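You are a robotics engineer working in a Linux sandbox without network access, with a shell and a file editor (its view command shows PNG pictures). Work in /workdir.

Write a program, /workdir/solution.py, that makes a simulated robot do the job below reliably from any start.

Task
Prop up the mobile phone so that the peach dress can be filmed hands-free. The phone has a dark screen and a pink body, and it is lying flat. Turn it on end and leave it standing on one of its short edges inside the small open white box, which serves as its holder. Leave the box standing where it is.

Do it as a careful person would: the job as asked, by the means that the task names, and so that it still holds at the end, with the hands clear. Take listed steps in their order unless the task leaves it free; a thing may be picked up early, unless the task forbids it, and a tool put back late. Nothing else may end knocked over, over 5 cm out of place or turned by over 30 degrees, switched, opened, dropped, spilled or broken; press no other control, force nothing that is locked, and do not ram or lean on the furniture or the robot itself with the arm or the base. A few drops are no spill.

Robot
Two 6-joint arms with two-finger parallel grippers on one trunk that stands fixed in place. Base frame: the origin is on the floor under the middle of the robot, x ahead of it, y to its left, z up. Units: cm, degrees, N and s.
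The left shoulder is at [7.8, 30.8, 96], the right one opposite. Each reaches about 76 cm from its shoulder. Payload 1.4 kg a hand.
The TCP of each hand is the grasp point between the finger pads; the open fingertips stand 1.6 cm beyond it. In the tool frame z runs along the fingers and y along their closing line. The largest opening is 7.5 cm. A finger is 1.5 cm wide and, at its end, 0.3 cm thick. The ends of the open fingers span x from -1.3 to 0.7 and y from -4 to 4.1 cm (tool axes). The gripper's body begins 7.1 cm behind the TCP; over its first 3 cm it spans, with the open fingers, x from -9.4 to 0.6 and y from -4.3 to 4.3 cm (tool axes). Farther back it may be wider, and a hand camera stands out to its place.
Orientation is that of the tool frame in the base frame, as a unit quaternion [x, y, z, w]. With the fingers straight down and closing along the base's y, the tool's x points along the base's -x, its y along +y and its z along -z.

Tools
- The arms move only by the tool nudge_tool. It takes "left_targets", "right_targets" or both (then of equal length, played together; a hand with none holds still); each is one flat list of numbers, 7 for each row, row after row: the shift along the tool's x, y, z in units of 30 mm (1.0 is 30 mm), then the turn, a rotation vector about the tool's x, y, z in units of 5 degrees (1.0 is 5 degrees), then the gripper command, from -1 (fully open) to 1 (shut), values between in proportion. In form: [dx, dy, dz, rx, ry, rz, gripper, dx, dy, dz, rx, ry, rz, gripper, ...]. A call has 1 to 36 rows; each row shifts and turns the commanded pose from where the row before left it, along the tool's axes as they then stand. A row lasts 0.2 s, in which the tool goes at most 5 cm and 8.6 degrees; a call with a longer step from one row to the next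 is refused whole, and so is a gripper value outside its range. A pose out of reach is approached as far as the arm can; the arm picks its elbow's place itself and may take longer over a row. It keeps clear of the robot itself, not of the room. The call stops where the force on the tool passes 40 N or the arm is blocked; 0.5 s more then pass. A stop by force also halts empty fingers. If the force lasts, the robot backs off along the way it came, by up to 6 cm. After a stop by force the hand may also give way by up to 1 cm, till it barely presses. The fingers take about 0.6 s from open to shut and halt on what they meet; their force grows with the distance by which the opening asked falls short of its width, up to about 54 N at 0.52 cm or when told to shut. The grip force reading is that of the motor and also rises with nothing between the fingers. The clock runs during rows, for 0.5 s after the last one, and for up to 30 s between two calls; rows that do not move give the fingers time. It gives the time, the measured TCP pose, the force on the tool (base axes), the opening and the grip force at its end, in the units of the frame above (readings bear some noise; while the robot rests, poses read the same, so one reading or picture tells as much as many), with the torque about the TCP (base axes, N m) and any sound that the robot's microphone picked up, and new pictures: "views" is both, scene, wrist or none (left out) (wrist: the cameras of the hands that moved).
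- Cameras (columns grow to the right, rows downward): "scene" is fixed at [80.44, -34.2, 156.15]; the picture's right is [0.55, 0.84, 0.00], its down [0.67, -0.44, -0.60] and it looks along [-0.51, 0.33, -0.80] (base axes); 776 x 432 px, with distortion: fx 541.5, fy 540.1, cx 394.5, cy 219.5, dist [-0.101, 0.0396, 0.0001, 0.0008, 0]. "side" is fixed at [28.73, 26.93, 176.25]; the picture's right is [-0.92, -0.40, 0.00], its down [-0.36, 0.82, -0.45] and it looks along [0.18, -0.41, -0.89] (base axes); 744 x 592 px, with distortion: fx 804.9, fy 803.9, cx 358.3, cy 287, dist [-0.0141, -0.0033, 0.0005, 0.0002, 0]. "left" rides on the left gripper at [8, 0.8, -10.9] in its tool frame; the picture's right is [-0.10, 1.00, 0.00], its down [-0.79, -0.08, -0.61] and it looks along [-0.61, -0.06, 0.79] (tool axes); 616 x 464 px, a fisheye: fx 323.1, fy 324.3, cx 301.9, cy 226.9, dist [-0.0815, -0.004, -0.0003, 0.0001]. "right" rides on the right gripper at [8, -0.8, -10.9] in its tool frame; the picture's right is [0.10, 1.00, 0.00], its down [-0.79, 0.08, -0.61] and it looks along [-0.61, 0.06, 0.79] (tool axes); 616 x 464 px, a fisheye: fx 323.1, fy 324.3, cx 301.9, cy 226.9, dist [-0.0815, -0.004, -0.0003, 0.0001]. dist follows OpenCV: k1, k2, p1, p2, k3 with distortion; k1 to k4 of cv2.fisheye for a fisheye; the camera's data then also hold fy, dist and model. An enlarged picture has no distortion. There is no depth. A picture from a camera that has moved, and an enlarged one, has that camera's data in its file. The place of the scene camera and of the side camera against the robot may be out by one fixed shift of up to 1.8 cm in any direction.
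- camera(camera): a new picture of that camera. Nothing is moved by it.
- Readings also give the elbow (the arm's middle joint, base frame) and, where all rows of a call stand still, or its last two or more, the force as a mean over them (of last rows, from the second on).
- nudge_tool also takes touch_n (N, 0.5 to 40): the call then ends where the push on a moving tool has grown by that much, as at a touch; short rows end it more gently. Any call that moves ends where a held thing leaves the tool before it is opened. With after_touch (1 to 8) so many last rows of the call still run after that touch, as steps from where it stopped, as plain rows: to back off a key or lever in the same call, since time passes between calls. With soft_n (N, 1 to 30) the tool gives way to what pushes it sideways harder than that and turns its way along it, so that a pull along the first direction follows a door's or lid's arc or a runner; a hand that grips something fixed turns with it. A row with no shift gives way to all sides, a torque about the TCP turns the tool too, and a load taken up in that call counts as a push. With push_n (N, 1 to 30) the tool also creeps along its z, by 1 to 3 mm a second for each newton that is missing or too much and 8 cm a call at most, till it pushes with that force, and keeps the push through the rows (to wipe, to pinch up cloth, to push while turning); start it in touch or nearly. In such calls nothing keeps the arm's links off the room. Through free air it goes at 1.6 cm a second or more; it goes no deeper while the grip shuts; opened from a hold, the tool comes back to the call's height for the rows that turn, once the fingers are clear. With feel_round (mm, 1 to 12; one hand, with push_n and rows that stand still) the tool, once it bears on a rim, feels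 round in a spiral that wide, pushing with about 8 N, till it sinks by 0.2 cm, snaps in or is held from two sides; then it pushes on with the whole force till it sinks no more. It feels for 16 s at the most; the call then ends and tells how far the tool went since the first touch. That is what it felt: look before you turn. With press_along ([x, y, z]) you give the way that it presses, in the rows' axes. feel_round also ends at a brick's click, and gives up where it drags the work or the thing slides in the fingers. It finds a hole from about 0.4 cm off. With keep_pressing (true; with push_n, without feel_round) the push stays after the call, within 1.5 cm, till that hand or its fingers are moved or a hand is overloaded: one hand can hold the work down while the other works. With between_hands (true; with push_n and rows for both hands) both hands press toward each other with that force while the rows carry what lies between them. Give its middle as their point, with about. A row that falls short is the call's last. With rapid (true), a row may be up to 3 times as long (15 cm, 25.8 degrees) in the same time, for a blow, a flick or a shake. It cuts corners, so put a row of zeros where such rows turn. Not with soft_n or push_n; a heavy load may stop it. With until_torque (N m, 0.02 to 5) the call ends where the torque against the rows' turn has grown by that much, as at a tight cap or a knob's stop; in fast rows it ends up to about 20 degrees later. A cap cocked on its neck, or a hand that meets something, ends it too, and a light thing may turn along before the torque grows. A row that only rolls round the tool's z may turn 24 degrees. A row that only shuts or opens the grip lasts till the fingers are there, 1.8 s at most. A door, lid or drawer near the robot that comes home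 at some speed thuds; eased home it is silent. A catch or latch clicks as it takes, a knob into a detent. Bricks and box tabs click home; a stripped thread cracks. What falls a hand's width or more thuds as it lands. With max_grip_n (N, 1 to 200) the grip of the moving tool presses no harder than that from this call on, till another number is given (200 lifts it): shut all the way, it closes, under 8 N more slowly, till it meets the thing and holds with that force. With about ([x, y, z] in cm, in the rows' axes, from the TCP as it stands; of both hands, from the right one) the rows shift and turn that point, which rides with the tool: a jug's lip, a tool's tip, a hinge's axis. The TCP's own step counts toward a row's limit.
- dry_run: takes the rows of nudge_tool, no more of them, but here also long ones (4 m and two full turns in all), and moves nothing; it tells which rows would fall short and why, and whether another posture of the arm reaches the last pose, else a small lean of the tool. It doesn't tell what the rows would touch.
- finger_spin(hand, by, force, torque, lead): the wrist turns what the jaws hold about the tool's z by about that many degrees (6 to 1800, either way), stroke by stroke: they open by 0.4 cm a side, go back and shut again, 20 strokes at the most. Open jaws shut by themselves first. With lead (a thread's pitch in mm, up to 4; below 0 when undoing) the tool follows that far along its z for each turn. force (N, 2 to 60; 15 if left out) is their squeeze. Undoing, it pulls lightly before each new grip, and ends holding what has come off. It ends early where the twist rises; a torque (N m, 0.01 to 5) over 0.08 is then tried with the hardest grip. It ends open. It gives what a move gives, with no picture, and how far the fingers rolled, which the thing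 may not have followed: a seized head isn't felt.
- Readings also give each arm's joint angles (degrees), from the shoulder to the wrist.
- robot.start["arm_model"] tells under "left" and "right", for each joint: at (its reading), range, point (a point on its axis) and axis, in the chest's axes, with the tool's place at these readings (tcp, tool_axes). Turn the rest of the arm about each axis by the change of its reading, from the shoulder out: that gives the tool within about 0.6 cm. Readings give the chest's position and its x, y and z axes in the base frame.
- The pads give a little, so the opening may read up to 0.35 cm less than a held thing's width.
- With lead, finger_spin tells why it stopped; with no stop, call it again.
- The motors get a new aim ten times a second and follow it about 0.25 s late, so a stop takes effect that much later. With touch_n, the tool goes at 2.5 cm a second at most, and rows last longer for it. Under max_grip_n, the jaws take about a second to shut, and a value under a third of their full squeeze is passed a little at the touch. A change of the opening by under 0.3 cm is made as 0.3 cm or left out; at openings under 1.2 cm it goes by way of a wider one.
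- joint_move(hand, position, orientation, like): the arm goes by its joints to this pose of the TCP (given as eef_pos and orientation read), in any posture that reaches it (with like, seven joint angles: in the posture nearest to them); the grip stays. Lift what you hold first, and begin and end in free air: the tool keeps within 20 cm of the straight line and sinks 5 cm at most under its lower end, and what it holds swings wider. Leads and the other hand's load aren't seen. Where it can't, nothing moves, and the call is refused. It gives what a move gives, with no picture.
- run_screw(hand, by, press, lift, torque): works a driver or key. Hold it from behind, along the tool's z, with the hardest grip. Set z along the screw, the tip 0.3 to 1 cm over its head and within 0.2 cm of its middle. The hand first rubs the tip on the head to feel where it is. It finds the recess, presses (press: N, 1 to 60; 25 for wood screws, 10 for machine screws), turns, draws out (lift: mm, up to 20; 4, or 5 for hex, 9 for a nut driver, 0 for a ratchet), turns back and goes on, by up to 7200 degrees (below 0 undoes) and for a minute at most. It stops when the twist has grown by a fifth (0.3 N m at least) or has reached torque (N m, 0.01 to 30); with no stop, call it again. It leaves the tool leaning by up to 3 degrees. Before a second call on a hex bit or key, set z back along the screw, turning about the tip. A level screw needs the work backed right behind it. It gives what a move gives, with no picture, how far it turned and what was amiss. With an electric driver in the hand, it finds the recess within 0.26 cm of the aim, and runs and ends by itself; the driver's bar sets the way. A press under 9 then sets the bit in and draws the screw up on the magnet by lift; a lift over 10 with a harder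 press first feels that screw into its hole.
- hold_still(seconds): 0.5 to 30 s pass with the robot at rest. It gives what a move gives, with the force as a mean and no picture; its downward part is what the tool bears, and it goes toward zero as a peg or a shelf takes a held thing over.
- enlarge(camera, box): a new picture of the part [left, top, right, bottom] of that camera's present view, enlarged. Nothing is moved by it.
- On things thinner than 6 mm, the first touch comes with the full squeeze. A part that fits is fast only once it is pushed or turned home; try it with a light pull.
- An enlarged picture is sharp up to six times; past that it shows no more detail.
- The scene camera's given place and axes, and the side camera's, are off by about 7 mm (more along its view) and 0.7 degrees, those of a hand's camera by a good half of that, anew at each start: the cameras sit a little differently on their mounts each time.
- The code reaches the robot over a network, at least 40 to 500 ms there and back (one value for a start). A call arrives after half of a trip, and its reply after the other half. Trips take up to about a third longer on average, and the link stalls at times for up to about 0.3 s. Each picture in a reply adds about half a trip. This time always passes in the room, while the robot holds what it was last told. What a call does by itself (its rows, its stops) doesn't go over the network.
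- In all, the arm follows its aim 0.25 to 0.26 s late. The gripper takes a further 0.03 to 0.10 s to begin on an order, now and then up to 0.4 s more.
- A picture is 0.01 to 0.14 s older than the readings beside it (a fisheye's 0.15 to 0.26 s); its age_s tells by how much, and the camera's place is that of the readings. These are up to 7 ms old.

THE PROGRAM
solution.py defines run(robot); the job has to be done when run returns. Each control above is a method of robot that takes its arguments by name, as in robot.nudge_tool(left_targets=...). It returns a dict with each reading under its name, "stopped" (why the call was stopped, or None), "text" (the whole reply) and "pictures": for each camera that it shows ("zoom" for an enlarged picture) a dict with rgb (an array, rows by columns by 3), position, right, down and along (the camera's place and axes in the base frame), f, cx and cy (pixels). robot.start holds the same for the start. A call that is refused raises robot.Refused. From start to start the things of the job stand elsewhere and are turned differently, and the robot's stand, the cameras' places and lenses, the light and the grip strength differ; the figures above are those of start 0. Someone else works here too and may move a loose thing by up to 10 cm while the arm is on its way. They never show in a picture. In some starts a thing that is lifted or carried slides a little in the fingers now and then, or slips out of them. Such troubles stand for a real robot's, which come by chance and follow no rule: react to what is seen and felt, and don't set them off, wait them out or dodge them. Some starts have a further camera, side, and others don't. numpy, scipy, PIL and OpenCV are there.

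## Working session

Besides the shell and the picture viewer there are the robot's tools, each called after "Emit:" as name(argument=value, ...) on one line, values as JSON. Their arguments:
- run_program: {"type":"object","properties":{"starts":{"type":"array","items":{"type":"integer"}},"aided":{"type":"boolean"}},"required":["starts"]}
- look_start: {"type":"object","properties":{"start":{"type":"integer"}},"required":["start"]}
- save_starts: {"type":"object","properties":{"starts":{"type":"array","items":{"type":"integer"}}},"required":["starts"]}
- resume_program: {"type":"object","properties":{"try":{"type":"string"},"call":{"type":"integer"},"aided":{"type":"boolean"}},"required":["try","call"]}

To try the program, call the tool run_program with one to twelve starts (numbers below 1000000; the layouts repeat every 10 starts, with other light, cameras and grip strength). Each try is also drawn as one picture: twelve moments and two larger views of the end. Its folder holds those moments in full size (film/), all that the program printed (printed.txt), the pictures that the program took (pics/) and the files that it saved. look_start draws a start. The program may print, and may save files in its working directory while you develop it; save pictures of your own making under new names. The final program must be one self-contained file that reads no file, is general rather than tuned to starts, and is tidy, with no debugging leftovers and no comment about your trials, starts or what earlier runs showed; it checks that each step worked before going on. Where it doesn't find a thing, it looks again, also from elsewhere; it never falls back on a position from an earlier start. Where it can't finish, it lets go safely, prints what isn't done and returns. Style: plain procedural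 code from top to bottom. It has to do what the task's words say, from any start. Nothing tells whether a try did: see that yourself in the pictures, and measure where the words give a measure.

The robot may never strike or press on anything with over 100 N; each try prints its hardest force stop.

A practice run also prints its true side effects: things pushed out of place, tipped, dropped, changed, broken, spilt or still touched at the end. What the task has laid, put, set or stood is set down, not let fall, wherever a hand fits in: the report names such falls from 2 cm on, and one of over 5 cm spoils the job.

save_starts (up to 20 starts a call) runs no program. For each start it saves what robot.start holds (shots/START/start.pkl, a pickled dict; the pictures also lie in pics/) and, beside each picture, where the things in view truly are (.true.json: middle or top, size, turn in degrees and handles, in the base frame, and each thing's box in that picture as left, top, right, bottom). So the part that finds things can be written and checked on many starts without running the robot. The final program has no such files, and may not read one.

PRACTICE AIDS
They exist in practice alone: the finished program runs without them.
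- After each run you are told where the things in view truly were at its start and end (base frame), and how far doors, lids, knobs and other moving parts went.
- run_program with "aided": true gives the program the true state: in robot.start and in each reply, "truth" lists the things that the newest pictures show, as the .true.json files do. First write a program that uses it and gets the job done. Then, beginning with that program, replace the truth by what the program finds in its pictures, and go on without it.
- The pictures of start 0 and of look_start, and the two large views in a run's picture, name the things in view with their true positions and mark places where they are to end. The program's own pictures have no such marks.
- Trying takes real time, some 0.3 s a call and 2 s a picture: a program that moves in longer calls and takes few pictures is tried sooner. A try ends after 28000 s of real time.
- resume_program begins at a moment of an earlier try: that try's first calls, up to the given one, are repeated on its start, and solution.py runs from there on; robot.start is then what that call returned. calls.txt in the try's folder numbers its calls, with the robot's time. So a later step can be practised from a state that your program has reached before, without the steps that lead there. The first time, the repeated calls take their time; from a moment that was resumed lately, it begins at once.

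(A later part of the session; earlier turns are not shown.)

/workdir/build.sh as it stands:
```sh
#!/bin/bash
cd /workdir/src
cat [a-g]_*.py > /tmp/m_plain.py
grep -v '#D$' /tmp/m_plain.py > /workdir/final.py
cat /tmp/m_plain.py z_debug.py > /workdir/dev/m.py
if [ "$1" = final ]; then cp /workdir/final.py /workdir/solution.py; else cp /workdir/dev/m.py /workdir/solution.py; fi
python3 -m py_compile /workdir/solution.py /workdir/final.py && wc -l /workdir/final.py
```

```bash
cd /workdir; ./build.sh; cat final.py | sed -n 1,420p
```

```text
1230 /workdir/final.py
"""Stand the phone on its bottom edge in the white box.

One hand takes the phone by its width, the other takes it over by its faces at the camera end and
lowers it into the box. Poses are 4 x 4 frames in cm. The phone's x points to its camera end and its z out
of the screen; the box's x runs along its short side and its z up.
"""
import itertools

import cv2
import numpy as np
from scipy.ndimage import gaussian_filter1d
from scipy.spatial.transform import Rotation
from scipy.special import expit

X, Y, Z = np.eye(3)
HANDS = ("left", "right")
OTHER = {"left": "right", "right": "left"}

# Half sizes of the things, and heights in the room.
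PHONE = np.array([7.4, 3.65, 0.5])
SCREEN = np.array([6.99, 3.29, 0.55])
BOX = np.array([3.1, 4.6, 4.85])
WALL = 0.3
INSIDE = 2 * BOX[2] - WALL
TABLE = 80.0
REST = 4.1
CLUTTER = TABLE + 8.0
HOVER = INSIDE + 3

# The arms: link lengths, joint ranges and the jaws' full opening.
UPPER_ARM, FOREARM, WRIST = 26.4, 25.22, 7.37
WRIST_TO_TCP = np.array([4.43, 0, 16.69])
ELBOW_STRAIGHT = np.radians(13.75)
JOINT_MIN = np.array([-148, -88, 2, -88, 2, -118.0])
JOINT_MAX = np.array([173, 118, 175, 88, 178, 118.0])
OPEN, AJAR = 7.5, 5.0
EYE, GAZE = np.array([8, 0, -10.9]), np.array([-0.61, 0, 0.79])

# What the planner chooses from: where along the phone and how tilted to grip it, and how to stand it in the box.
ALONGS = (-3, -1, 1, 4.8)
TILTS = (0, -10, 10, -20, 20, -30, 30, -38, 38, -44, 44)
FACINGS = (0, -12, 12, 180, 168, 192)
LEANS = (-4, 4, -9, 9, -15, 15)

SETBACKS = 16

state = {}


# ---------------------------------------------------------------- geometry

def unit(v):
    return v / np.maximum(np.linalg.norm(v, axis=-1, keepdims=True), 1e-9)


def frame(axes=np.eye(3), place=(0, 0, 0)):
    axes, place = np.asarray(axes, float), np.asarray(place, float)
    pose = np.zeros(np.broadcast_shapes(axes.shape[:-2], place.shape[:-1]) + (4, 4))
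    pose[..., :3, :3], pose[..., :3, 3], pose[..., 3, 3] = axes, place, 1
    return pose


def inverse(pose):
    axes = np.swapaxes(pose[..., :3, :3], -1, -2)
    return frame(axes, -(axes @ pose[..., :3, 3:])[..., 0])


def apply(pose, points):
    points = np.asarray(points, float)
    if points.ndim == 1:
        return pose[..., :3, :3] @ points + pose[..., :3, 3]
    return points @ np.swapaxes(pose[..., :3, :3], -1, -2) + pose[..., None, :3, 3]


def turn(degrees):
    return Rotation.from_rotvec(np.radians(degrees)).as_matrix()


def turn_of(axes):
    return np.degrees(Rotation.from_matrix(axes).as_rotvec())


def shifted(pose, shift):
    return frame(place=shift) @ pose


def nudged(pose, step):
    """The pose shifted by the step's first half and turned on the spot by its second."""
    return frame(turn(step[3:]) @ pose[:3, :3], pose[:3, 3] + step[:3])


def apart(first, second):
    """The distance and the angle between two poses."""
    step = inverse(first) @ second
    return np.linalg.norm(step[:3, 3]), np.linalg.norm(turn_of(step[:3, :3]))


def angle_between(a, b):
    return np.degrees(np.arccos(np.clip(unit(a) @ unit(b), -1, 1)))


def heading(direction):
    return np.degrees(np.arctan2(direction[1], direction[0]))


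# ---------------------------------------------------------------- the arms' model

def shoulder(hand):
    return np.array([6.0, 30.0 if hand == "left" else -30.0, 96.0])


def inward(hand, poses):
    """The level direction from these poses toward the hand's shoulder."""
    return unit((shoulder(hand) - poses[..., :3, 3]) * [1, 1, 0])


def joints(hand, pose):
    """Joint angles for tool poses, and the degrees to spare before a limit (below 0: out of reach)."""
    side = np.sign(shoulder(hand)[1])
    wrist = apply(pose, -WRIST_TO_TCP) - shoulder(hand)
    out = unit(wrist * [1, 1, 0])
    x, y, z = (pose[..., :3, k] for k in range(3))
    pitch = np.arctan2((z * out).sum(-1), z[..., 2]) % (2 * np.pi)
    swing = np.arcsin(np.clip((z * np.cross(Z, out)).sum(-1), -1, 1))
    hinge = np.sin(pitch)[..., None] * Z - np.cos(pitch)[..., None] * out
    roll = np.arctan2((y * hinge).sum(-1), -(x * hinge).sum(-1))
    u = (wrist * out).sum(-1) - 2.0 - WRIST * np.sin(pitch)
    v = wrist[..., 2] - WRIST * np.cos(pitch)
    span = np.hypot(u, v)
    bend = np.arccos(np.clip((span ** 2 - UPPER_ARM ** 2 - FOREARM ** 2) / (2 * UPPER_ARM * FOREARM), -1, 1))
    lift = np.arctan2(u, v) - np.arctan2(FOREARM * np.sin(bend), UPPER_ARM + FOREARM * np.cos(bend))
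    elbow = bend + ELBOW_STRAIGHT
    angles = np.degrees(np.stack([-side * np.arctan2(out[..., 1], out[..., 0]), lift, elbow,
                                  pitch - lift - elbow, np.pi / 2 + side * swing, -side * roll], -1))
    spare = np.minimum(angles - JOINT_MIN, JOINT_MAX - angles).min(-1)
    return angles, np.minimum(spare, 5 * (UPPER_ARM + FOREARM - span))


def links(hand, angles):
    """The tool pose for joint angles, and points along the arm from the elbow to the wrist's motor."""
    side = np.sign(shoulder(hand)[1])
    base, lift, elbow, flex, swing, roll = np.radians(np.moveaxis(angles, -1, 0))[..., None]
    out = np.cos(base) * X - side * np.sin(base) * Y
    upper, fore, along, hinge = (np.sin(a) * out + np.cos(a) * Z for a in (
        lift, lift + elbow - ELBOW_STRAIGHT, lift + elbow + flex, lift + elbow + flex - np.pi / 2))
    start = shoulder(hand) + 2.0 * out + UPPER_ARM * upper
    wrist = start + FOREARM * fore + WRIST * along
    z = np.sin(swing) * along - side * np.cos(swing) * np.cross(Z, out)
    y = -side * np.sin(roll) * hinge - np.cos(roll) * np.cross(z, hinge)
    axes = np.stack([np.cross(y, z), y, z], -1)
    points = [start + k * FOREARM * fore for k in (0, 0.35, 0.7, 1)] + [wrist, wrist + 6 * hinge]
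    return frame(axes, wrist + axes @ WRIST_TO_TCP), np.stack(points, -2)


def hand_balls(opening):
    """Balls (x, y, z, radius) that cover a hand above its fingertips, in the tool frame."""
    half = opening / 2
    side = [(-2, half + 1, -5, 2.4), (-7.5, half + 1.3, -6.8, 1.6), (-2, 2, -9.3, 2.7), (-7, 2, -9.3, 2.7)]
    middle = [(-4.4, 0, -13, 3.5), (8.5, 0, -11.5, 1.8), (3.5, 0, -12.5, 1.2)]
    return np.array(side + [(x, -y, z, r) for x, y, z, r in side] + middle)


def arm_balls(hand, pose, opening=OPEN):
    """Centres and radii of balls that cover an arm at these tool poses."""
    balls = hand_balls(opening)
    points = links(hand, joints(hand, pose)[0])[1]
    return np.concatenate([apply(pose, balls[:, :3]), points], -2), np.r_[balls[:, 3], np.full(6, 4.2)]


def gripping_balls(grasp):
    """Balls that cover a hand and its fingers, in the frame of the phone that it holds by its width."""
    finger = [(-0.2, 0.2, 0.9, 0.8), (-0.8, 0.4, -0.5, 1.3), (-1.6, 0.7, -2.4, 2), (-5, 1, -4.8, 1.8)]
    fingers = [(x, side * (y + OPEN / 2), z, r) for x, y, z, r in finger for side in (1, -1)]
    balls = np.vstack([hand_balls(OPEN), fingers])
    return apply(grasp, balls[:, :3]), balls[:, 3]


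def phone_balls(poses):
    """Balls that cover a carried phone, which hangs lower than the arm reads it."""
    points = np.array(list(itertools.product((-1, 0, 1), (-1, 1), (0,)))) * PHONE
    return apply(poses, points) - 1.5 * Z, np.full(6, 2.0)


def gap(first, second):
    distance = np.linalg.norm(first[0][..., :, None, :] - second[0][..., None, :, :], axis=-1)
    return (distance - first[1][:, None] - second[1]).min((-1, -2))


def hidden(eye, points, balls):
    """Which points the balls hide from the eye."""
    centres, sight = balls[0] - eye, points - eye
    share = np.clip(centres @ sight.T / (sight ** 2).sum(1), 0, 1)
    return (np.linalg.norm(share[..., None] * sight - centres[:, None], axis=2) < balls[1][:, None]).any(0)


def room(balls, floor):
    """How far the balls keep off the box, off the robot's chest and above the given height."""
    centres, radii = balls
    to_box = np.linalg.norm(np.maximum(np.abs(apply(inverse(state["box"]), centres)) - BOX, 0), axis=-1)
    to_chest = np.maximum(centres[..., 0] - 14, centres[..., 2] - 100)
    return (np.min([to_box, to_chest, centres[..., 2] - floor], 0) - radii).min(-1)


def ease(hand, poses, floor):
    """The lesser of the reach and the room (cm) to spare; 3 and more is comfortable."""
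    return np.minimum(joints(hand, poses)[1] / 3, room(arm_balls(hand, poses), floor))


# ---------------------------------------------------------------- planning

def width_grasp(along, tilt, flip):
    """The tool in the phone's frame, with the fingers on the two long edges."""
    return frame(turn(tilt * Y) @ np.diag([flip, -flip, -1]), along * X)


def face_grasp(tilt, flip):
    """The tool in the phone's frame, with the fingers on the screen and the back at the camera end."""
    return frame(turn(tilt * Z) @ np.stack([-flip * Y, flip * Z, -X], 1), 5.6 * X)


def leaves_foot_free(grasp):
    """Whether the fingers stay above the box when a phone held like this stands in it."""
    return grasp[0, 3] > 3


def backed(pose, distance):
    return pose @ frame(place=-distance * Z)


def slant():
    """The roll with which the jaws come down on the lying phone."""
    return 18 if state["deep"] else 11


def outward(hand, phone):
    """The half turn that gives the lying phone's frame its z up and its y away from the hand's shoulder."""
    up, out = np.sign(phone[2, 2]), np.sign((phone[:3, 3] - shoulder(hand)) @ phone[:3, 1])
    return frame(np.diag([up * out, out, up]))


def rolled(hand, phone, grasp, roll):
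    """A width grasp on the lying phone, rolled so that the finger nearer to the shoulder is the lower."""
    half_turn = outward(hand, phone)
    return phone @ half_turn @ frame(turn(roll * X)) @ half_turn @ grasp


def over(hand, pose):
    """Where a hand waits and looks before it goes down to this pose."""
    return shifted(pose, 5 * Z - 9 * pose[:3, :3] @ GAZE + 3 * inward(hand, pose))


def peeking(hold, above=28, aside=0):
    """The tool in the phone's frame where it looks at a face from the side, before it takes this face grasp."""
    return frame(turn(aside * Z) @ turn(above * unit(np.cross(apply(hold, 8 * X - 20 * Z), Z)))) @ backed(hold, 13)


def standing(way, height):
    """The phone in the box's frame, with its foot this high over the floor; way is (facing, lean)."""
    axes = turn(way[0] * Z) @ turn(way[1] * Y) @ np.stack([Z, -Y, X], 1)
    depth = np.clip(1 - height / INSIDE, 0, 1)
    foot = depth * (1.7 * np.sign(axes[0, 0]) - INSIDE * axes[0, 0]) * X + (WALL - BOX[2] + height) * Z
    return frame(axes, foot + PHONE[0] * axes[:, 0])


def best_put(hand, grasp):
    """(merit, way) of the best way to stand a phone held like this in the box, best with its back to the dress."""
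    ways = list(itertools.product(FACINGS, LEANS))
    phones = state["box"] @ np.array([[standing(way, height) for height in (0, 7, HOVER)] for way in ways])
    poses = np.concatenate([phones @ grasp, backed(phones[:, :1] @ grasp, 6)], 1)
    merit = np.minimum(ease(hand, poses, CLUTTER - 2).min(1), 4)
    merit -= [0.4 * (facing % 180 != 0) + (lean ** 2 - 16) / 160 + 0.1 * (lean > 0) for facing, lean in ways]
    merit -= 0.8 * (phones[:, 0, :3, 2] @ unit(state["dress"] - state["box"][:3, 3]).sum(0) > 0)
    merit -= 0.03 * max(np.linalg.norm(state["box"][:3, 3] - shoulder(hand)) - 45, 0)
    return merit.max(), ways[merit.argmax()]


def rank_holds(hand):
    """A hand's face grasps that reach the box, each with its merit and way, the best first."""
    holds = [face_grasp(tilt, flip) for tilt in range(-60, 61, 10) for flip in (1, -1)]
    ranked = sorted(((hold, *best_put(hand, hold)) for hold in holds), key=lambda item: -item[1])
    return [item for item in ranked if item[1] > -1]


def meeting_places(near=None):
    """Poses of the phone low over the middle of the table: of all kinds, or near a given one."""
    random, front = np.random.default_rng(0), max(state["front"], 44)
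    if near is None:
        axes = Rotation.from_quat(random.normal(size=(12000, 4))).as_matrix()
        places = random.uniform([front, -12, CLUTTER], [front + 8, 12, CLUTTER + 16], (12000, 3))
    else:
        axes = turn(random.normal(size=(3000, 3)) * 10) @ near[:3, :3]
        places = near[:3, 3] + random.normal(size=(3000, 3)) * 2.5
    places[:, 0] = np.maximum(places[:, 0], front)
    places[:, 2] = np.maximum(places[:, 2], CLUTTER + 2 + np.abs(axes[:, 2] * PHONE).sum(1))
    phones = frame(axes, places)
    return phones[room(phone_balls(phones), TABLE) > 3]


def best_meeting(giver, grasp, start, holds, phones):
    """(merit, the phone's pose, the taker's grasp) of the best hand-over to one of the ranked holds."""
    taker = OTHER[giver]
    reach = np.min([joints(giver, backed(phones @ grasp, back))[1] for back in (0, 6)], 0) / 3
    phones, reach = phones[reach > 2], reach[reach > 2]
    giving = arm_balls(giver, phones @ grasp)
    spare = np.minimum(np.minimum(reach, 4), room(giving, CLUTTER))
    effort = np.abs(joints(giver, phones @ grasp)[0] - joints(giver, start)[0]).max(1, initial=0) / 120
    effort += (phones[:, 2, 3] - CLUTTER) / 15 + np.maximum(min(state["front"] + 6, 52) - phones[:, 0, 3], 0) / 10
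    best = (-np.inf, None, None)
    for hold, merit, way in holds:
        if merit < best[0]:
            break
        poses = phones @ np.array([hold, backed(hold, 11), peeking(hold, -28 * np.sign(grasp[2, 2]))])[:, None]
        reach = joints(taker, poses)[1].min(0) / 3
        able = reach > 2
        if not able.any():
            continue
        taking, looking = arm_balls(taker, poses[0, able], AJAR), arm_balls(taker, poses[2, able])
        onward = joints(taker, poses[0, able])[0] - joints(taker, state["box"] @ standing(way, HOVER) @ hold)[0]
        other = (giving[0][able], giving[1])
        merits = np.min([spare[able], reach[able], room(taking, CLUTTER), room(looking, CLUTTER),
                         2 + gap(taking, other), gap(looking, other) - 1], 0)
        merits += merit - 4 - effort[able] - np.abs(onward).max(1) / 200
        if merits.max() > best[0]:
            best = (merits.max(), phones[able][merits.argmax()], hold)
    return best


def rank_peeks(taker, phone, hold):
    """Poses from which the taker sees the phone in the other hand, the clearest view first."""
    giving = arm_balls(OTHER[taker], phone @ state["grasps"][OTHER[taker]])
    points, ranked = apply(phone, np.vstack(top_rim(SCREEN))[:, :3]), []
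    for above, aside in itertools.product((20, 28, 40, -20, -28, -40), (0, -20, 20)):
        pose = phone @ peeking(hold, above, aside)
        merit = min(ease(taker, pose, CLUTTER), gap(arm_balls(taker, pose), giving) - 1, 3)
        merit -= 8 * hidden(apply(pose, EYE), points, giving).mean()
        merit -= abs(abs(above) - 30) / 20 + abs(aside) / 40 + (above < 0)
        ranked.append((merit, pose, above, aside))
    return [item[1] for item in sorted(ranked, key=lambda item: -item[0])]


def best_roll(hand, phone, grasp):
    """(merit, roll) for the grip: more roll reaches farther, but grips less squarely."""
    pose = rolled(hand, phone, grasp, slant())
    way_down = [over(hand, pose), shifted(pose, 2 * Z - 2 * inward(hand, pose))]
    rolls = np.array((8, 12, 15, 18) if state["deep"] else (0, 2))
    poses = np.array(way_down + [rolled(hand, phone, grasp, roll) for roll in rolls])
    spare = np.minimum(joints(hand, poses)[1] / 3 - 3, np.minimum(2 * room(arm_balls(hand, poses), TABLE - 1), 3))
    merits = spare[2:] - rolls / 15
    return min(*spare[:2], merits.max()), rolls[merits.argmax()]


def best_pick(phone, hands, like=None):
    """(merit, hand, grasp) of the best width grasp on the lying phone: for a hand-over, or straight for the box.

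    like: a grasp that it has to resemble."""
    best = (-np.inf, None, None)
    upside, meetings = frame(turn(180 * (phone[2, 2] < 0) * X)), meeting_places()
    for hand in hands:
        holds = rank_holds(OTHER[hand])
        for tilt, along, flip in itertools.product(TILTS, ALONGS, (1, -1)):
            grasp = upside @ width_grasp(along, tilt, flip)
            if like is not None and np.abs(grasp - like)[:3, :3].max() > 0.35:
                continue
            grip = best_roll(hand, phone, grasp)[0]
            merit = grip - (tilt / 30) ** 2 - 0.7 * (along > 0)
            merit -= 0.5 * sum(np.allclose(grasp[:3, :3], missed[:3, :3]) for missed in state["missed"])
            if grip > -2 and merit > best[0]:
                if leaves_foot_free(grasp):
                    onward = best_put(hand, grasp)[0] - 4
                else:
                    onward = best_meeting(hand, grasp, phone @ grasp, holds, meetings)[0]
                merit += 0.6 * (onward - 4)
                if onward > -5 and merit > best[0]:
                    best = (merit, hand, grasp)
    return best


def best_watch(hand, target, across, others):
    """A new pose from which a hand's camera sees the target, best along the given direction.

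    others: poses of the other hand, which may neither touch this arm nor hide the target."""
    side = np.sign(shoulder(hand)[1])
    places = np.array(list(itertools.product(range(26, 56, 6), side * np.arange(-6, 43, 6), (99, 104, 110))))
    z = unit(target - places)
    y = unit(np.cross(Z, z))
    poses = frame(np.stack([np.cross(y, z), y, z], -1), places)
    poses = np.concatenate([poses @ frame(turn(roll * Z)) for roll in (0, -50, 50, 180)])
    eyes, balls, others = apply(poses, EYE), arm_balls(hand, poses), [arm_balls(OTHER[hand], pose) for pose in others]
    merit = np.min([np.full(len(poses), 4), ease(hand, poses, state["floor"] + 2), poses[:, 2, 3] - state["floor"] - 4]
                   + [gap(balls, other) - 5 for other in others], 0)
    merit += np.abs(unit(target - eyes) @ across) - np.abs(np.linalg.norm(target - eyes, axis=1) - 36) / 15
    merit -= 3 * np.abs(unit(target - eyes)[:, 2] + 0.55)
    merit -= sum(hidden(target + height * Z, eyes, (others[-1][0], others[-1][1] + 1)) for height in (-4, -1, 2)) * 1.5
    merit -= np.abs(joints(hand, poses)[0] - joints(hand, tool(hand))[0]).max(1) / 150
    merit -= 2 * (np.linalg.norm(eyes - apply(tool(hand), EYE), axis=1) < 8)
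    return poses[merit.argmax()]


# ---------------------------------------------------------------- pictures and edge models

def project(view, points):
    seen = (np.asarray(points, float) - view["position"]) @ np.array([view["right"], view["down"], view["along"]]).T
    k = view.get("dist")
    if k is not None and view.get("model") == "fisheye":
        radius = np.hypot(seen[..., 0], seen[..., 1]) + 1e-9
        angle = np.arctan2(radius, seen[..., 2])
        scale = angle * np.polyval([*k[3::-1], 1], angle ** 2) / radius
        x, y = seen[..., 0] * scale, seen[..., 1] * scale
    else:
        x, y = (seen[..., i] / np.maximum(seen[..., 2], 1e-3) for i in (0, 1))
        if k is not None:
            r2 = np.minimum(x * x + y * y, 1.5)
            scale = np.polyval([k[4], k[1], k[0], 1], r2)
            x, y = (x * scale + 2 * k[2] * x * y + k[3] * (r2 + 2 * x * x),
                    y * scale + 2 * k[3] * x * y + k[2] * (r2 + 2 * y * y))
    return np.stack([view["f"] * x + view["cx"], view.get("fy", view["f"]) * y + view["cy"]], -1)


def in_picture(view, pixels):
    return ((pixels > 2) & (pixels < np.array(view["rgb"].shape[1::-1]) - 3)).all(-1)
```

```bash
cd /workdir; cat final.py | sed -n 420,830p
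```

```text
    return ((pixels > 2) & (pixels < np.array(view["rgb"].shape[1::-1]) - 3)).all(-1)


def colours(view, pixels):
    pixels = np.clip(pixels, -1e4, 1e4).astype(np.float32)
    return cv2.remap(view["rgb"].astype(np.float32), pixels[..., 0], pixels[..., 1], cv2.INTER_LINEAR,
                     borderMode=cv2.BORDER_REPLICATE)


def moved(view, pose):
    """The same picture, with its camera moved by the pose."""
    axes = {key: pose[:3, :3] @ view[key] for key in ("right", "down", "along")}
    return dict(view, position=apply(pose, view["position"]), **axes)


def pinkness(rgb):
    """How much colours are like the phone's body (0 to 1)."""
    red, green, blue = np.moveaxis(np.log(rgb + 5), -1, 0)
    red, blue = red - green, blue - green
    return (expit((red + blue - 0.07) / 0.025) * expit((red - 0.05) / 0.025)
            * expit((0.26 - red / 2 + blue / 2) / 0.025) * expit((green - 3.7) / 0.15))


def edge(start, end, out, dark_inside, spacing=0.4):
    """Rows of (point, direction, outward direction, whether the inner side is the darker) along an edge."""
    count = max(int(np.linalg.norm(end - start) / spacing), 4)
    points = start + np.linspace(0.06, 0.94, count)[:, None] * (end - start)
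    return np.c_[points, np.tile(np.r_[unit(end - start), out, dark_inside], (count, 1))]


def outline(half, rounding, eye):
    """The outline of a block with rounded edges, as seen from the eye."""
    edges, core = [], half - rounding
    for k, si, sj in itertools.product(range(3), (1, -1), (1, -1)):
        i, j, axis = (k + 1) % 3, (k + 2) % 3, np.eye(3)[k]
        if (si * eye[i] > core[i]) != (sj * eye[j] > core[j]):
            middle = np.zeros(3)
            middle[i], middle[j] = si * core[i], sj * core[j]
            out = unit(np.cross(axis, eye - middle))
            out *= np.sign(out[i] * si + out[j] * sj)
            middle += rounding * out
            edges.append(edge(middle - core[k] * axis, middle + core[k] * axis, out, 0))
    return edges


def top_rim(half):
    return [edge(half * (out + Z - along), half * (out + Z + along), out, 1)
            for out, along in ((X, Y), (-X, Y), (Y, X), (-Y, X))]


def phone_edges(eye):
    return np.vstack(outline(PHONE, 0.42, eye) + (top_rim(SCREEN) if unit(eye)[2] > 0.2 else []))


def box_edges(eye):
    return np.vstack(outline(BOX, 0.05, eye) + top_rim(BOX - [WALL, WALL, 0]))


def finger_edges(eye):
    """The outline of the open fingers, as their own camera sees them."""
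    lines = [((0.2, 0, 1.63), (-0.55, 0, 1.63)), ((-0.93, 0, 1.29), (-1.81, 0, 0.31)),
             ((-2.12, 0, -0.14), (-2.76, 0, -1.17)), ((0.5, 0.27, 1.4), (0.5, 0.7, -1.0)),
             ((0.5, 0.84, -1.6), (0.5, 1.43, -2.8))]
    edges = []
    for side, line in itertools.product((1, -1), np.array(lines)):
        start, end = (line + OPEN / 2 * Y) * [1, side, 1]
        edges.append(edge(start, end, side * Y if line[0, 1] else Z - X, 1, np.linalg.norm(end - start) / 8.5))
    return np.vstack(edges)


def behind_wall(eye, points):
    """Which points inside the box its walls hide from the eye, in the box's frame."""
    at_rim = points + (eye - points) * ((BOX[2] - points[:, 2]) / (eye[2] - points[:, 2]))[:, None]
    return (points[:, 2] < BOX[2]) & (np.abs(at_rim[:, :2]) > BOX[:2] - WALL).any(1)


def edge_clues(view, model, pose, spread):
    """For each point of a model: how the pose moves it across its edge, and the edges found near it."""
    eye = apply(inverse(pose), view["position"])
    edges = model(eye)
    points = apply(pose, edges[:, :3])
    visible = in_picture(view, project(view, points))
    if view.get("at_box"):
        visible &= ~behind_wall(view["position"], points)
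    if view.get("grasp") is not None:
        visible &= ~hidden(eye, edges[:, :3], gripping_balls(view["grasp"]))
    if visible.sum() < 8:
        return np.zeros((0, 6)), np.zeros((0, 5)), np.zeros((0, 5)), np.zeros((0, 1))
    edges, points = edges[visible], points[visible]
    pixels = project(view, points)
    along = project(view, points + 0.05 * edges[:, 3:6] @ pose[:3, :3].T) - pixels
    length, along = np.linalg.norm(along, axis=1)[:, None], unit(along)
    across = along[:, ::-1] * [-1, 1]
    slope = np.stack([100 * ((project(view, points + 0.01 * e) - pixels) * across).sum(1) for e in (X, Y, Z)], 1)
    outward = np.sign((slope * (edges[:, 6:9] @ pose[:3, :3].T)).sum(1))[:, None]
    across, slope = across * outward, slope * outward
    effect = np.c_[slope, np.radians(np.cross(points - pose[:3, 3], slope))] * spread
    reach = int(min(150, 6 + 2.5 * np.linalg.norm(effect, axis=1).max()))
    steps = np.arange(-reach, reach + 1.0)
    scan = pixels[:, None] + steps[:, None] * across[:, None]
    profile = sum(colours(view, scan + k * along[:, None]) for k in (-1.5, 0, 1.5)) / 3
    change = gaussian_filter1d(profile, 1.0, axis=1, order=1)
    contrast = np.linalg.norm(change, axis=2) * ((edges[:, 9:] == 0) | (change.sum(2) > 0))
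    trust = np.ones_like(contrast)
    if model is phone_edges:
        pink = pinkness(gaussian_filter1d(profile, 1.0, axis=1))
        rise = np.clip(5 * gaussian_filter1d(pink, 2.0, axis=1, order=1) * (2 * edges[:, 9:] - 1), 0, 1)
        contrast, trust = contrast + 5 * rise, 0.3 + 0.7 * rise
    inner = contrast[:, 1:-1]
    peaks = inner / (inner + 8) * trust[:, 1:-1] * ((inner > contrast[:, :-2]) & (inner >= contrast[:, 2:]))
    best = np.argsort(-peaks, axis=1)[:, :5]
    before, at, after = (np.take_along_axis(contrast, best + k, 1) for k in range(3))
    offset = steps[best + 1] + np.clip(0.5 * (before - after) / np.minimum(before - 2 * at + after, -1e-6), -0.5, 0.5)
    peaks = np.take_along_axis(peaks, best, 1)
    noise = np.hypot(0.5, 0.03 * np.linalg.norm(slope, axis=1))[:, None]
    return effect / noise, offset / noise, peaks, np.minimum(length / np.percentile(length, 70), 1)


def settle(views, model, pose, spread, total, tries, scope):
    """(score, pose, quality) of the best fit within this scope of a start; both are in units of the spread."""
    random, spread = np.random.default_rng(0), np.array(spread, float)
    step = total * spread
    for count, size in ((tries, scope), (max(tries // 5, 20), 0.4), (10, 0.15), (1, 0.04)):
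        pose = nudged(pose, step)
        clues = [edge_clues(view, model, pose, spread * size) for view in views]
        effect, offset, weight, worth = (np.vstack(part) for part in zip(*clues))
        if len(effect) < 25:
            return -np.inf, pose, 0.0
        guesses = random.normal(size=(count, 6)) * size
        guesses[0] = 0
        widest = max(1.5, 0.3 * np.sqrt((effect ** 2).sum(1).mean()))
        effect = effect / size
        products = (effect[:, :, None] * effect[:, None]).reshape(-1, 36)
        for width in np.geomspace(widest, 1.0, 12):
            share = weight * np.exp(-0.5 * ((offset - (guesses @ effect.T)[..., None]) / width) ** 2)
            share *= 0.25 * worth / width ** 2 / (0.15 + share.sum(2, keepdims=True))
            normal = (share.sum(2) @ products).reshape(-1, 6, 6) + np.eye(6)
            guesses = np.linalg.solve(normal, ((share * offset).sum(2) @ effect - total)[..., None])[..., 0]
        match = (weight * np.exp(-0.5 * ((offset - (guesses @ effect.T)[..., None]) / 1.5) ** 2)).max(2) @ worth[:, 0]
        scores = match - ((guesses + total) ** 2).sum(1)
        best = scores.argmax()
        total, step = total + guesses[best], guesses[best] * spread
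    return scores[best], nudged(pose, step), match[best] / worth.sum()


def fit(views, model, pose, spread, tries=300):
    """The pose at which an edge model suits the pictures best, and how well (0 to 1).

    spread: how far off the given pose may be, in cm along and in degrees about the pictures' frame's axes."""
    return settle(views, model, pose, spread, np.zeros(6), tries, 1.0)[1:]


def fit_widely(views, model, pose, spread):
    """The same from many starts, for a pose that may be off by a good part of the thing's size."""
    starts = np.random.default_rng(0).normal(size=(36, 6)) * [1, 0.6, 1, 0.5, 0.8, 0.6]
    starts[0] = 0
    found = [settle(views, model, pose, spread, start, 60, 0.5) for start in starts]
    return max(found, key=lambda item: item[0])[1:]


def likely_poses(view, half, base):
    """The likeliest poses of a level block that rests at this height in the table's near part, by its top face."""
    cell, height, half, found = 0.25, base + 2 * half[2], half - [0.25, 0.25, 0], []
    x, y = np.meshgrid(np.arange(28, 85, cell), np.arange(-64, 56, cell), indexing="ij")
    pixels = project(view, np.stack([x, y, np.full_like(x, height)], -1))
    dx, dy = np.gradient(cv2.GaussianBlur(colours(view, pixels), (0, 0), 0.8), axis=(0, 1))
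    xx, xy, yy = ((a * b).sum(2) * in_picture(view, pixels) for a, b in ((dx, dx), (dx, dy), (dy, dy)))
    kx, ky = np.meshgrid(*[np.arange(-36, 37) * cell] * 2, indexing="ij")
    yaws, scores = np.arange(0, 180, 5), []
    for c, s in zip(np.cos(np.radians(yaws)), np.sin(np.radians(yaws))):
        place = np.abs([c * kx + s * ky, c * ky - s * kx])
        change = np.sqrt(np.abs([xx * c * c + 2 * xy * c * s + yy * s * s, xx * s * s - 2 * xy * c * s + yy * c * c]))
        score = 1
        for i in (0, 1):
            lines = np.maximum(change[i] - 1.5 * change[1 - i], 0)
            lines = cv2.dilate((lines / (lines + 5)).astype(np.float32), np.ones((3, 3)))
            sides = (np.abs(place[i] - half[i]) < 0.7 * cell) & (place[1 - i] < half[1 - i])
            score = score * cv2.filter2D(lines, -1, (sides / sides.sum()).astype(np.float32),
                                         borderType=cv2.BORDER_CONSTANT)
        scores.append(score)
    best, which = np.max(scores, 0), np.argmax(scores, 0)
    for _ in range(4):
        i, j = np.unravel_index(best.argmax(), best.shape)
        found.append(frame(turn(yaws[which[i, j]] * Z), [x[i, j], y[i, j], base + half[2]]))
        best[max(i - 8, 0):i + 9, max(j - 8, 0):j + 9] = 0
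    return found


def tint(view, pose, points):
    """The median log of red / green, of blue / green and of green at points of a thing."""
    logs = np.log(colours(view, project(view, apply(pose, points))[None])[0] + 5)
    return np.median(logs - logs[:, 1:2] * [1, 0, 1], 0)


def key_contrast(view, phone):
    """How clearly the record key's ring shows at the foot of the screen."""
    angles = np.linspace(0, 2 * np.pi, 16, endpoint=False)
    circle = np.c_[np.cos(angles), np.sin(angles), 0 * angles]
    middles = [(dx - 5.8, dy, SCREEN[2]) for dx in (-0.3, -0.15, 0, 0.15, 0.3) for dy in (-0.15, 0, 0.15)]
    circles = (apply(phone, np.array(middles)[:, None] + radius * circle) for radius in (0.45, 0.85))
    ring, around = (np.log(colours(view, project(view, points)).mean(2) + 10) for points in circles)
    return np.abs(np.median(ring - around, 1)).max()


def lens_contrast(view, phone):
    """How clearly the dark block of lenses shows on the back."""
    block = np.array([(x, -2.35, -PHONE[2]) for x in np.linspace(4.4, 6.4, 9)])
    return tint(view, phone, block * [1, -1, 1])[1] - tint(view, phone, block)[1]


# ---------------------------------------------------------------- moving

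def call(name, **arguments):
    """The robot's reply to a call; one that is refused counts as stopped."""
    try:
        reply = getattr(state["robot"], name)(**arguments)
    except state["robot"].Refused as refusal:
        return dict(stopped=f"refused: {refusal}")
    state["now"].update(reply)
    return reply


def tool(hand):
    now = state["now"]
    return frame(Rotation.from_quat(now[hand + "_orientation"]).as_matrix(), now[hand + "_eef_pos"])


def follow(hand, poses, pace=2.0, **options):
    """Move the tool from where it is through these poses, pace cm a row at most. False if it was cut short."""
    rows, last, jaws = [], tool(hand), state["jaws"][hand]
    for pose in poses:
        step = inverse(last) @ pose
        shift, spin = step[:3, 3], turn_of(step[:3, :3])
        bend = abs(joints(hand, pose)[0][2] - joints(hand, last)[0][2])
        count = int(max(np.linalg.norm(shift) / pace, bend / 4 / pace, np.linalg.norm(spin) / 7)) + 1
        rows += [[*turn(-spin * k / count) @ shift / count / 3, *spin / count / 5, jaws] for k in range(count)]
        last = pose
    rows += 2 * [[0, 0, 0, 0, 0, 0, jaws]]
    for first in range(0, len(rows), 36):
        reply = call("nudge_tool", **{hand + "_targets": np.ravel(rows[first:first + 36]).tolist()}, **options)
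        if reply["stopped"] or "out of reach" in reply["text"]:
            call("hold_still", seconds=0.5)
            return False
    return True


def set_jaws(hand, *openings):
    """Take the jaws through these openings, and give the one they come to."""
    commands = [1 - 2 * opening / OPEN for opening in (*openings, openings[-1])]
    state["jaws"][hand] = commands[-1]
    call("nudge_tool", **{hand + "_targets": [value for command in commands for value in (0, 0, 0, 0, 0, 0, command)]})
    return state["now"][hand + "_opening"]


def holding(hand):
    """Whether the jaws still stand open by what they gripped."""
    if state["now"][hand + "_opening"] < 0.4:
        state["grasps"][hand] = None
    return state["grasps"][hand] is not None


def burden(hand, poses):
    """Balls that cover an arm, with the phone if it holds that, else with its fingertips."""
    centres, radii = arm_balls(hand, poses, state["now"][hand + "_opening"])
    if holding(hand):
        more, more_radii = phone_balls(poses @ inverse(state["grasps"][hand]))
    else:
        more, more_radii = apply(poses, [[-0.5, 4, 0.5], [-0.5, -4, 0.5]]), np.full(2, 1.5)
    return np.concatenate([centres, more], -2), np.r_[radii, more_radii]


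def travel(hand, goal):
    """Go to a pose joint by joint, on an arc that keeps off the box, the clutter and the other arm.

    The phone is carried low and over the table."""
    start, other = tool(hand), burden(OTHER[hand], tool(OTHER[hand]))
    first, last = joints(hand, start)[0], joints(hand, goal)[0]
    sweep = links(hand, first + np.linspace(0, 1, 21)[:, None] * (last - first))[0]
    steps = inverse(sweep[:-1]) @ sweep[1:]
    shift, spin = (np.linalg.norm(part, axis=1).max() for part in (steps[:, :3, 3], turn_of(steps[:, :3, :3])))
    share = np.linspace(0, 1, int(25 * max(shift / 2.5, spin / 5.5)) + 3)
    share = 0.5 * share + 0.25 * (1 - np.cos(np.pi * share))
    direct = links(hand, first + share[:, None] * (last - first))[0]
    arcs, laden = [], holding(hand)
    for rise, pull in itertools.product((0, 3, 6, 10, 15), (0, 6, 12)):
        poses = shifted(direct, np.sin(np.pi * share)[:, None] ** 0.7 * (rise * Z + pull * inward(hand, direct)))
        balls = burden(hand, poses)
        spare = np.min([joints(hand, poses)[1] / 2, room(balls, state["floor"] - 4 * laden), gap(balls, other)], 0)
        wanted = np.minimum(3, np.minimum(spare[0] + 10 * share, spare[-1] + 10 * (1 - share)))
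        detour = rise / 10 + pull / 5 if laden else (rise + pull) / 20
        arcs.append(((spare - wanted).min() - detour, rise, pull, poses))
    merit, rise, pull, poses = max(arcs, key=lambda arc: arc[0])
    return follow(hand, [*poses[1:-1], goal], pace=4)


def park(hand):
    goal = frame(np.diag([-1, 1, -1]), [27, 1.25 * shoulder(hand)[1], 101])
    if apart(tool(hand), goal)[0] > 4:
        travel(hand, goal)


# ---------------------------------------------------------------- looking

def lens(camera):
    """The camera's data as it stands now."""
    view = state["lenses"][camera]
    return moved(view, tool(camera) @ state["mounts"][camera]) if camera in HANDS else view


def picture(camera, pose=None, half=None):
    """A new picture: the whole view, or the part of it round a block. None if that is out of view."""
    if pose is None:
        view = call("camera", camera=camera)
        view = view["pictures"][camera]
    else:
        whole = lens(camera)
        pixels = project(whole, apply(pose, np.array(list(itertools.product((-1, 1), repeat=3))) * half))
        low, high = np.maximum(pixels.min(0), 0), np.minimum(pixels.max(0), whole["rgb"].shape[1::-1])
        if (high - low).min() < 20:
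            return None
        trim = np.maximum(high - low - 400, 0) / 2
        low, high = low + trim, high - trim
        view = call("enlarge", camera=camera, box=np.r_[low, high].astype(int).tolist())
        if "pictures" not in view:
            return None
        view = view["pictures"]["zoom"]
    place = {key: lens(camera)[key] for key in ("position", "right", "down", "along")}
    return dict(view, rgb=view["rgb"] * state["gains"][camera], **place)


def check_mount(hand):
    """Measure where the hand's camera really sits, from how it sees the open fingers."""
    view = moved(picture(hand, shifted(tool(hand), -0.5 * tool(hand)[:3, 2]), [2.2, 5.5, 2.2]), inverse(tool(hand)))
    fingers, quality = fit([view], finger_edges, frame(), [0.6, 0.6, 0.6, 0.4, 0.4, 0.4], 150)
    if quality > 0.55:
        state["mounts"][hand] = inverse(fingers) @ state["mounts"][hand]
    return quality > 0.55


def table_points(view, far):
    points = np.array(list(itertools.product(range(48, far, 2), range(30 - far, far - 29, 2), [TABLE])))
    return points[in_picture(view, project(view, points))]


def colour_gains(camera, view):
    """Gains that take a camera's colour cast out, judged by the table or, for a hand's, by the whole view."""
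    if camera in HANDS:
        rgb, usual = view["rgb"].reshape(-1, 3), (0.15, 0, -0.11)
    else:
        rgb, usual = colours(view, project(view, table_points(view, 64))[None])[0], (0.17, 0, -0.155)
    logs = np.log(rgb[rgb[:, 1] >= np.median(rgb[:, 1])] + 5.0)
    return np.exp(np.clip(usual - np.median(logs - logs[:, 1:2], 0), -0.13, 0.13)).astype(np.float32)


def find_dress(views):
    """The points of the table that show the dress's peach."""
    found = []
    for view in views:
        points = table_points(view, 100)
        red, green, blue = np.log(colours(view, project(view, points)[None])[0] + 5).T
        found.append(points[(red - green > 0.26) & (red + blue - 2 * green > 0.15) & (green > 4.4)])
    return np.vstack(found)


def is_white(red, green, blue):
    return green > 0.05 and blue - red > 0.15


def is_pink(red, green, blue):
    return red + blue > 0.03 and red > -0.15


def search(view, model, half, guesses, suits, tilt):
    """The best fit in a whole picture of a thing whose top has the right colour against the table, or None."""
    table, best = tint(view, frame(), table_points(view, 64)), (0.12, None)
    rim = np.vstack(top_rim(half - [0.17, 0.17, 0]))[:, :3]
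    for guess in guesses:
        pose, quality = fit([view], model, guess, [0.8, 0.8, 1, tilt, tilt, 3], 100)
        if quality > best[0] and suits(*(tint(view, pose, rim) - table)):
            best = (quality, pose)
    return best[1]


def level(pose, height):
    return frame(turn(heading(pose[:3, 0]) * Z) @ turn(180 * (pose[2, 2] < 0) * X), [*pose[:2, 3], height])


def see_box(camera, guess, slack):
    """The box as a camera sees it near a guess, or None."""
    view = None if guess is None else picture(camera, guess, BOX + 1 + 2 * slack)
    if view is None:
        return None
    box, quality = fit([view], box_edges, guess, slack * np.array([1, 1, 1, 1.5, 1.5, 2.5]))
    return box if quality > 0.45 else None


def find_box(camera, view):
    """The box as a camera sees it, where it was or anywhere else; or None."""
    guesses = likely_poses(view, BOX, TABLE) + [state["boxes"].get(camera, state["box"])]
    return see_box(camera, search(view, box_edges, BOX, guesses, is_white, 0.7), 0.7)


def find_phone(camera, view):
    """The lying phone as a camera sees it, with its x toward the camera end, and how well; or None."""
    guesses = likely_poses(view, PHONE, TABLE + REST) + likely_poses(view, PHONE, TABLE)
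    guess = search(view, phone_edges, PHONE, guesses, is_pink, 3)
    close = None if guess is None else picture(camera, guess, PHONE + 1.5)
    if close is None:
        return None
    face = np.array(list(itertools.product(range(-4, 5), (-1, 0, 1), [PHONE[2]])))
    face_down = np.median(pinkness(colours(close, project(close, apply(guess, face))[None]))) > 0.5
```

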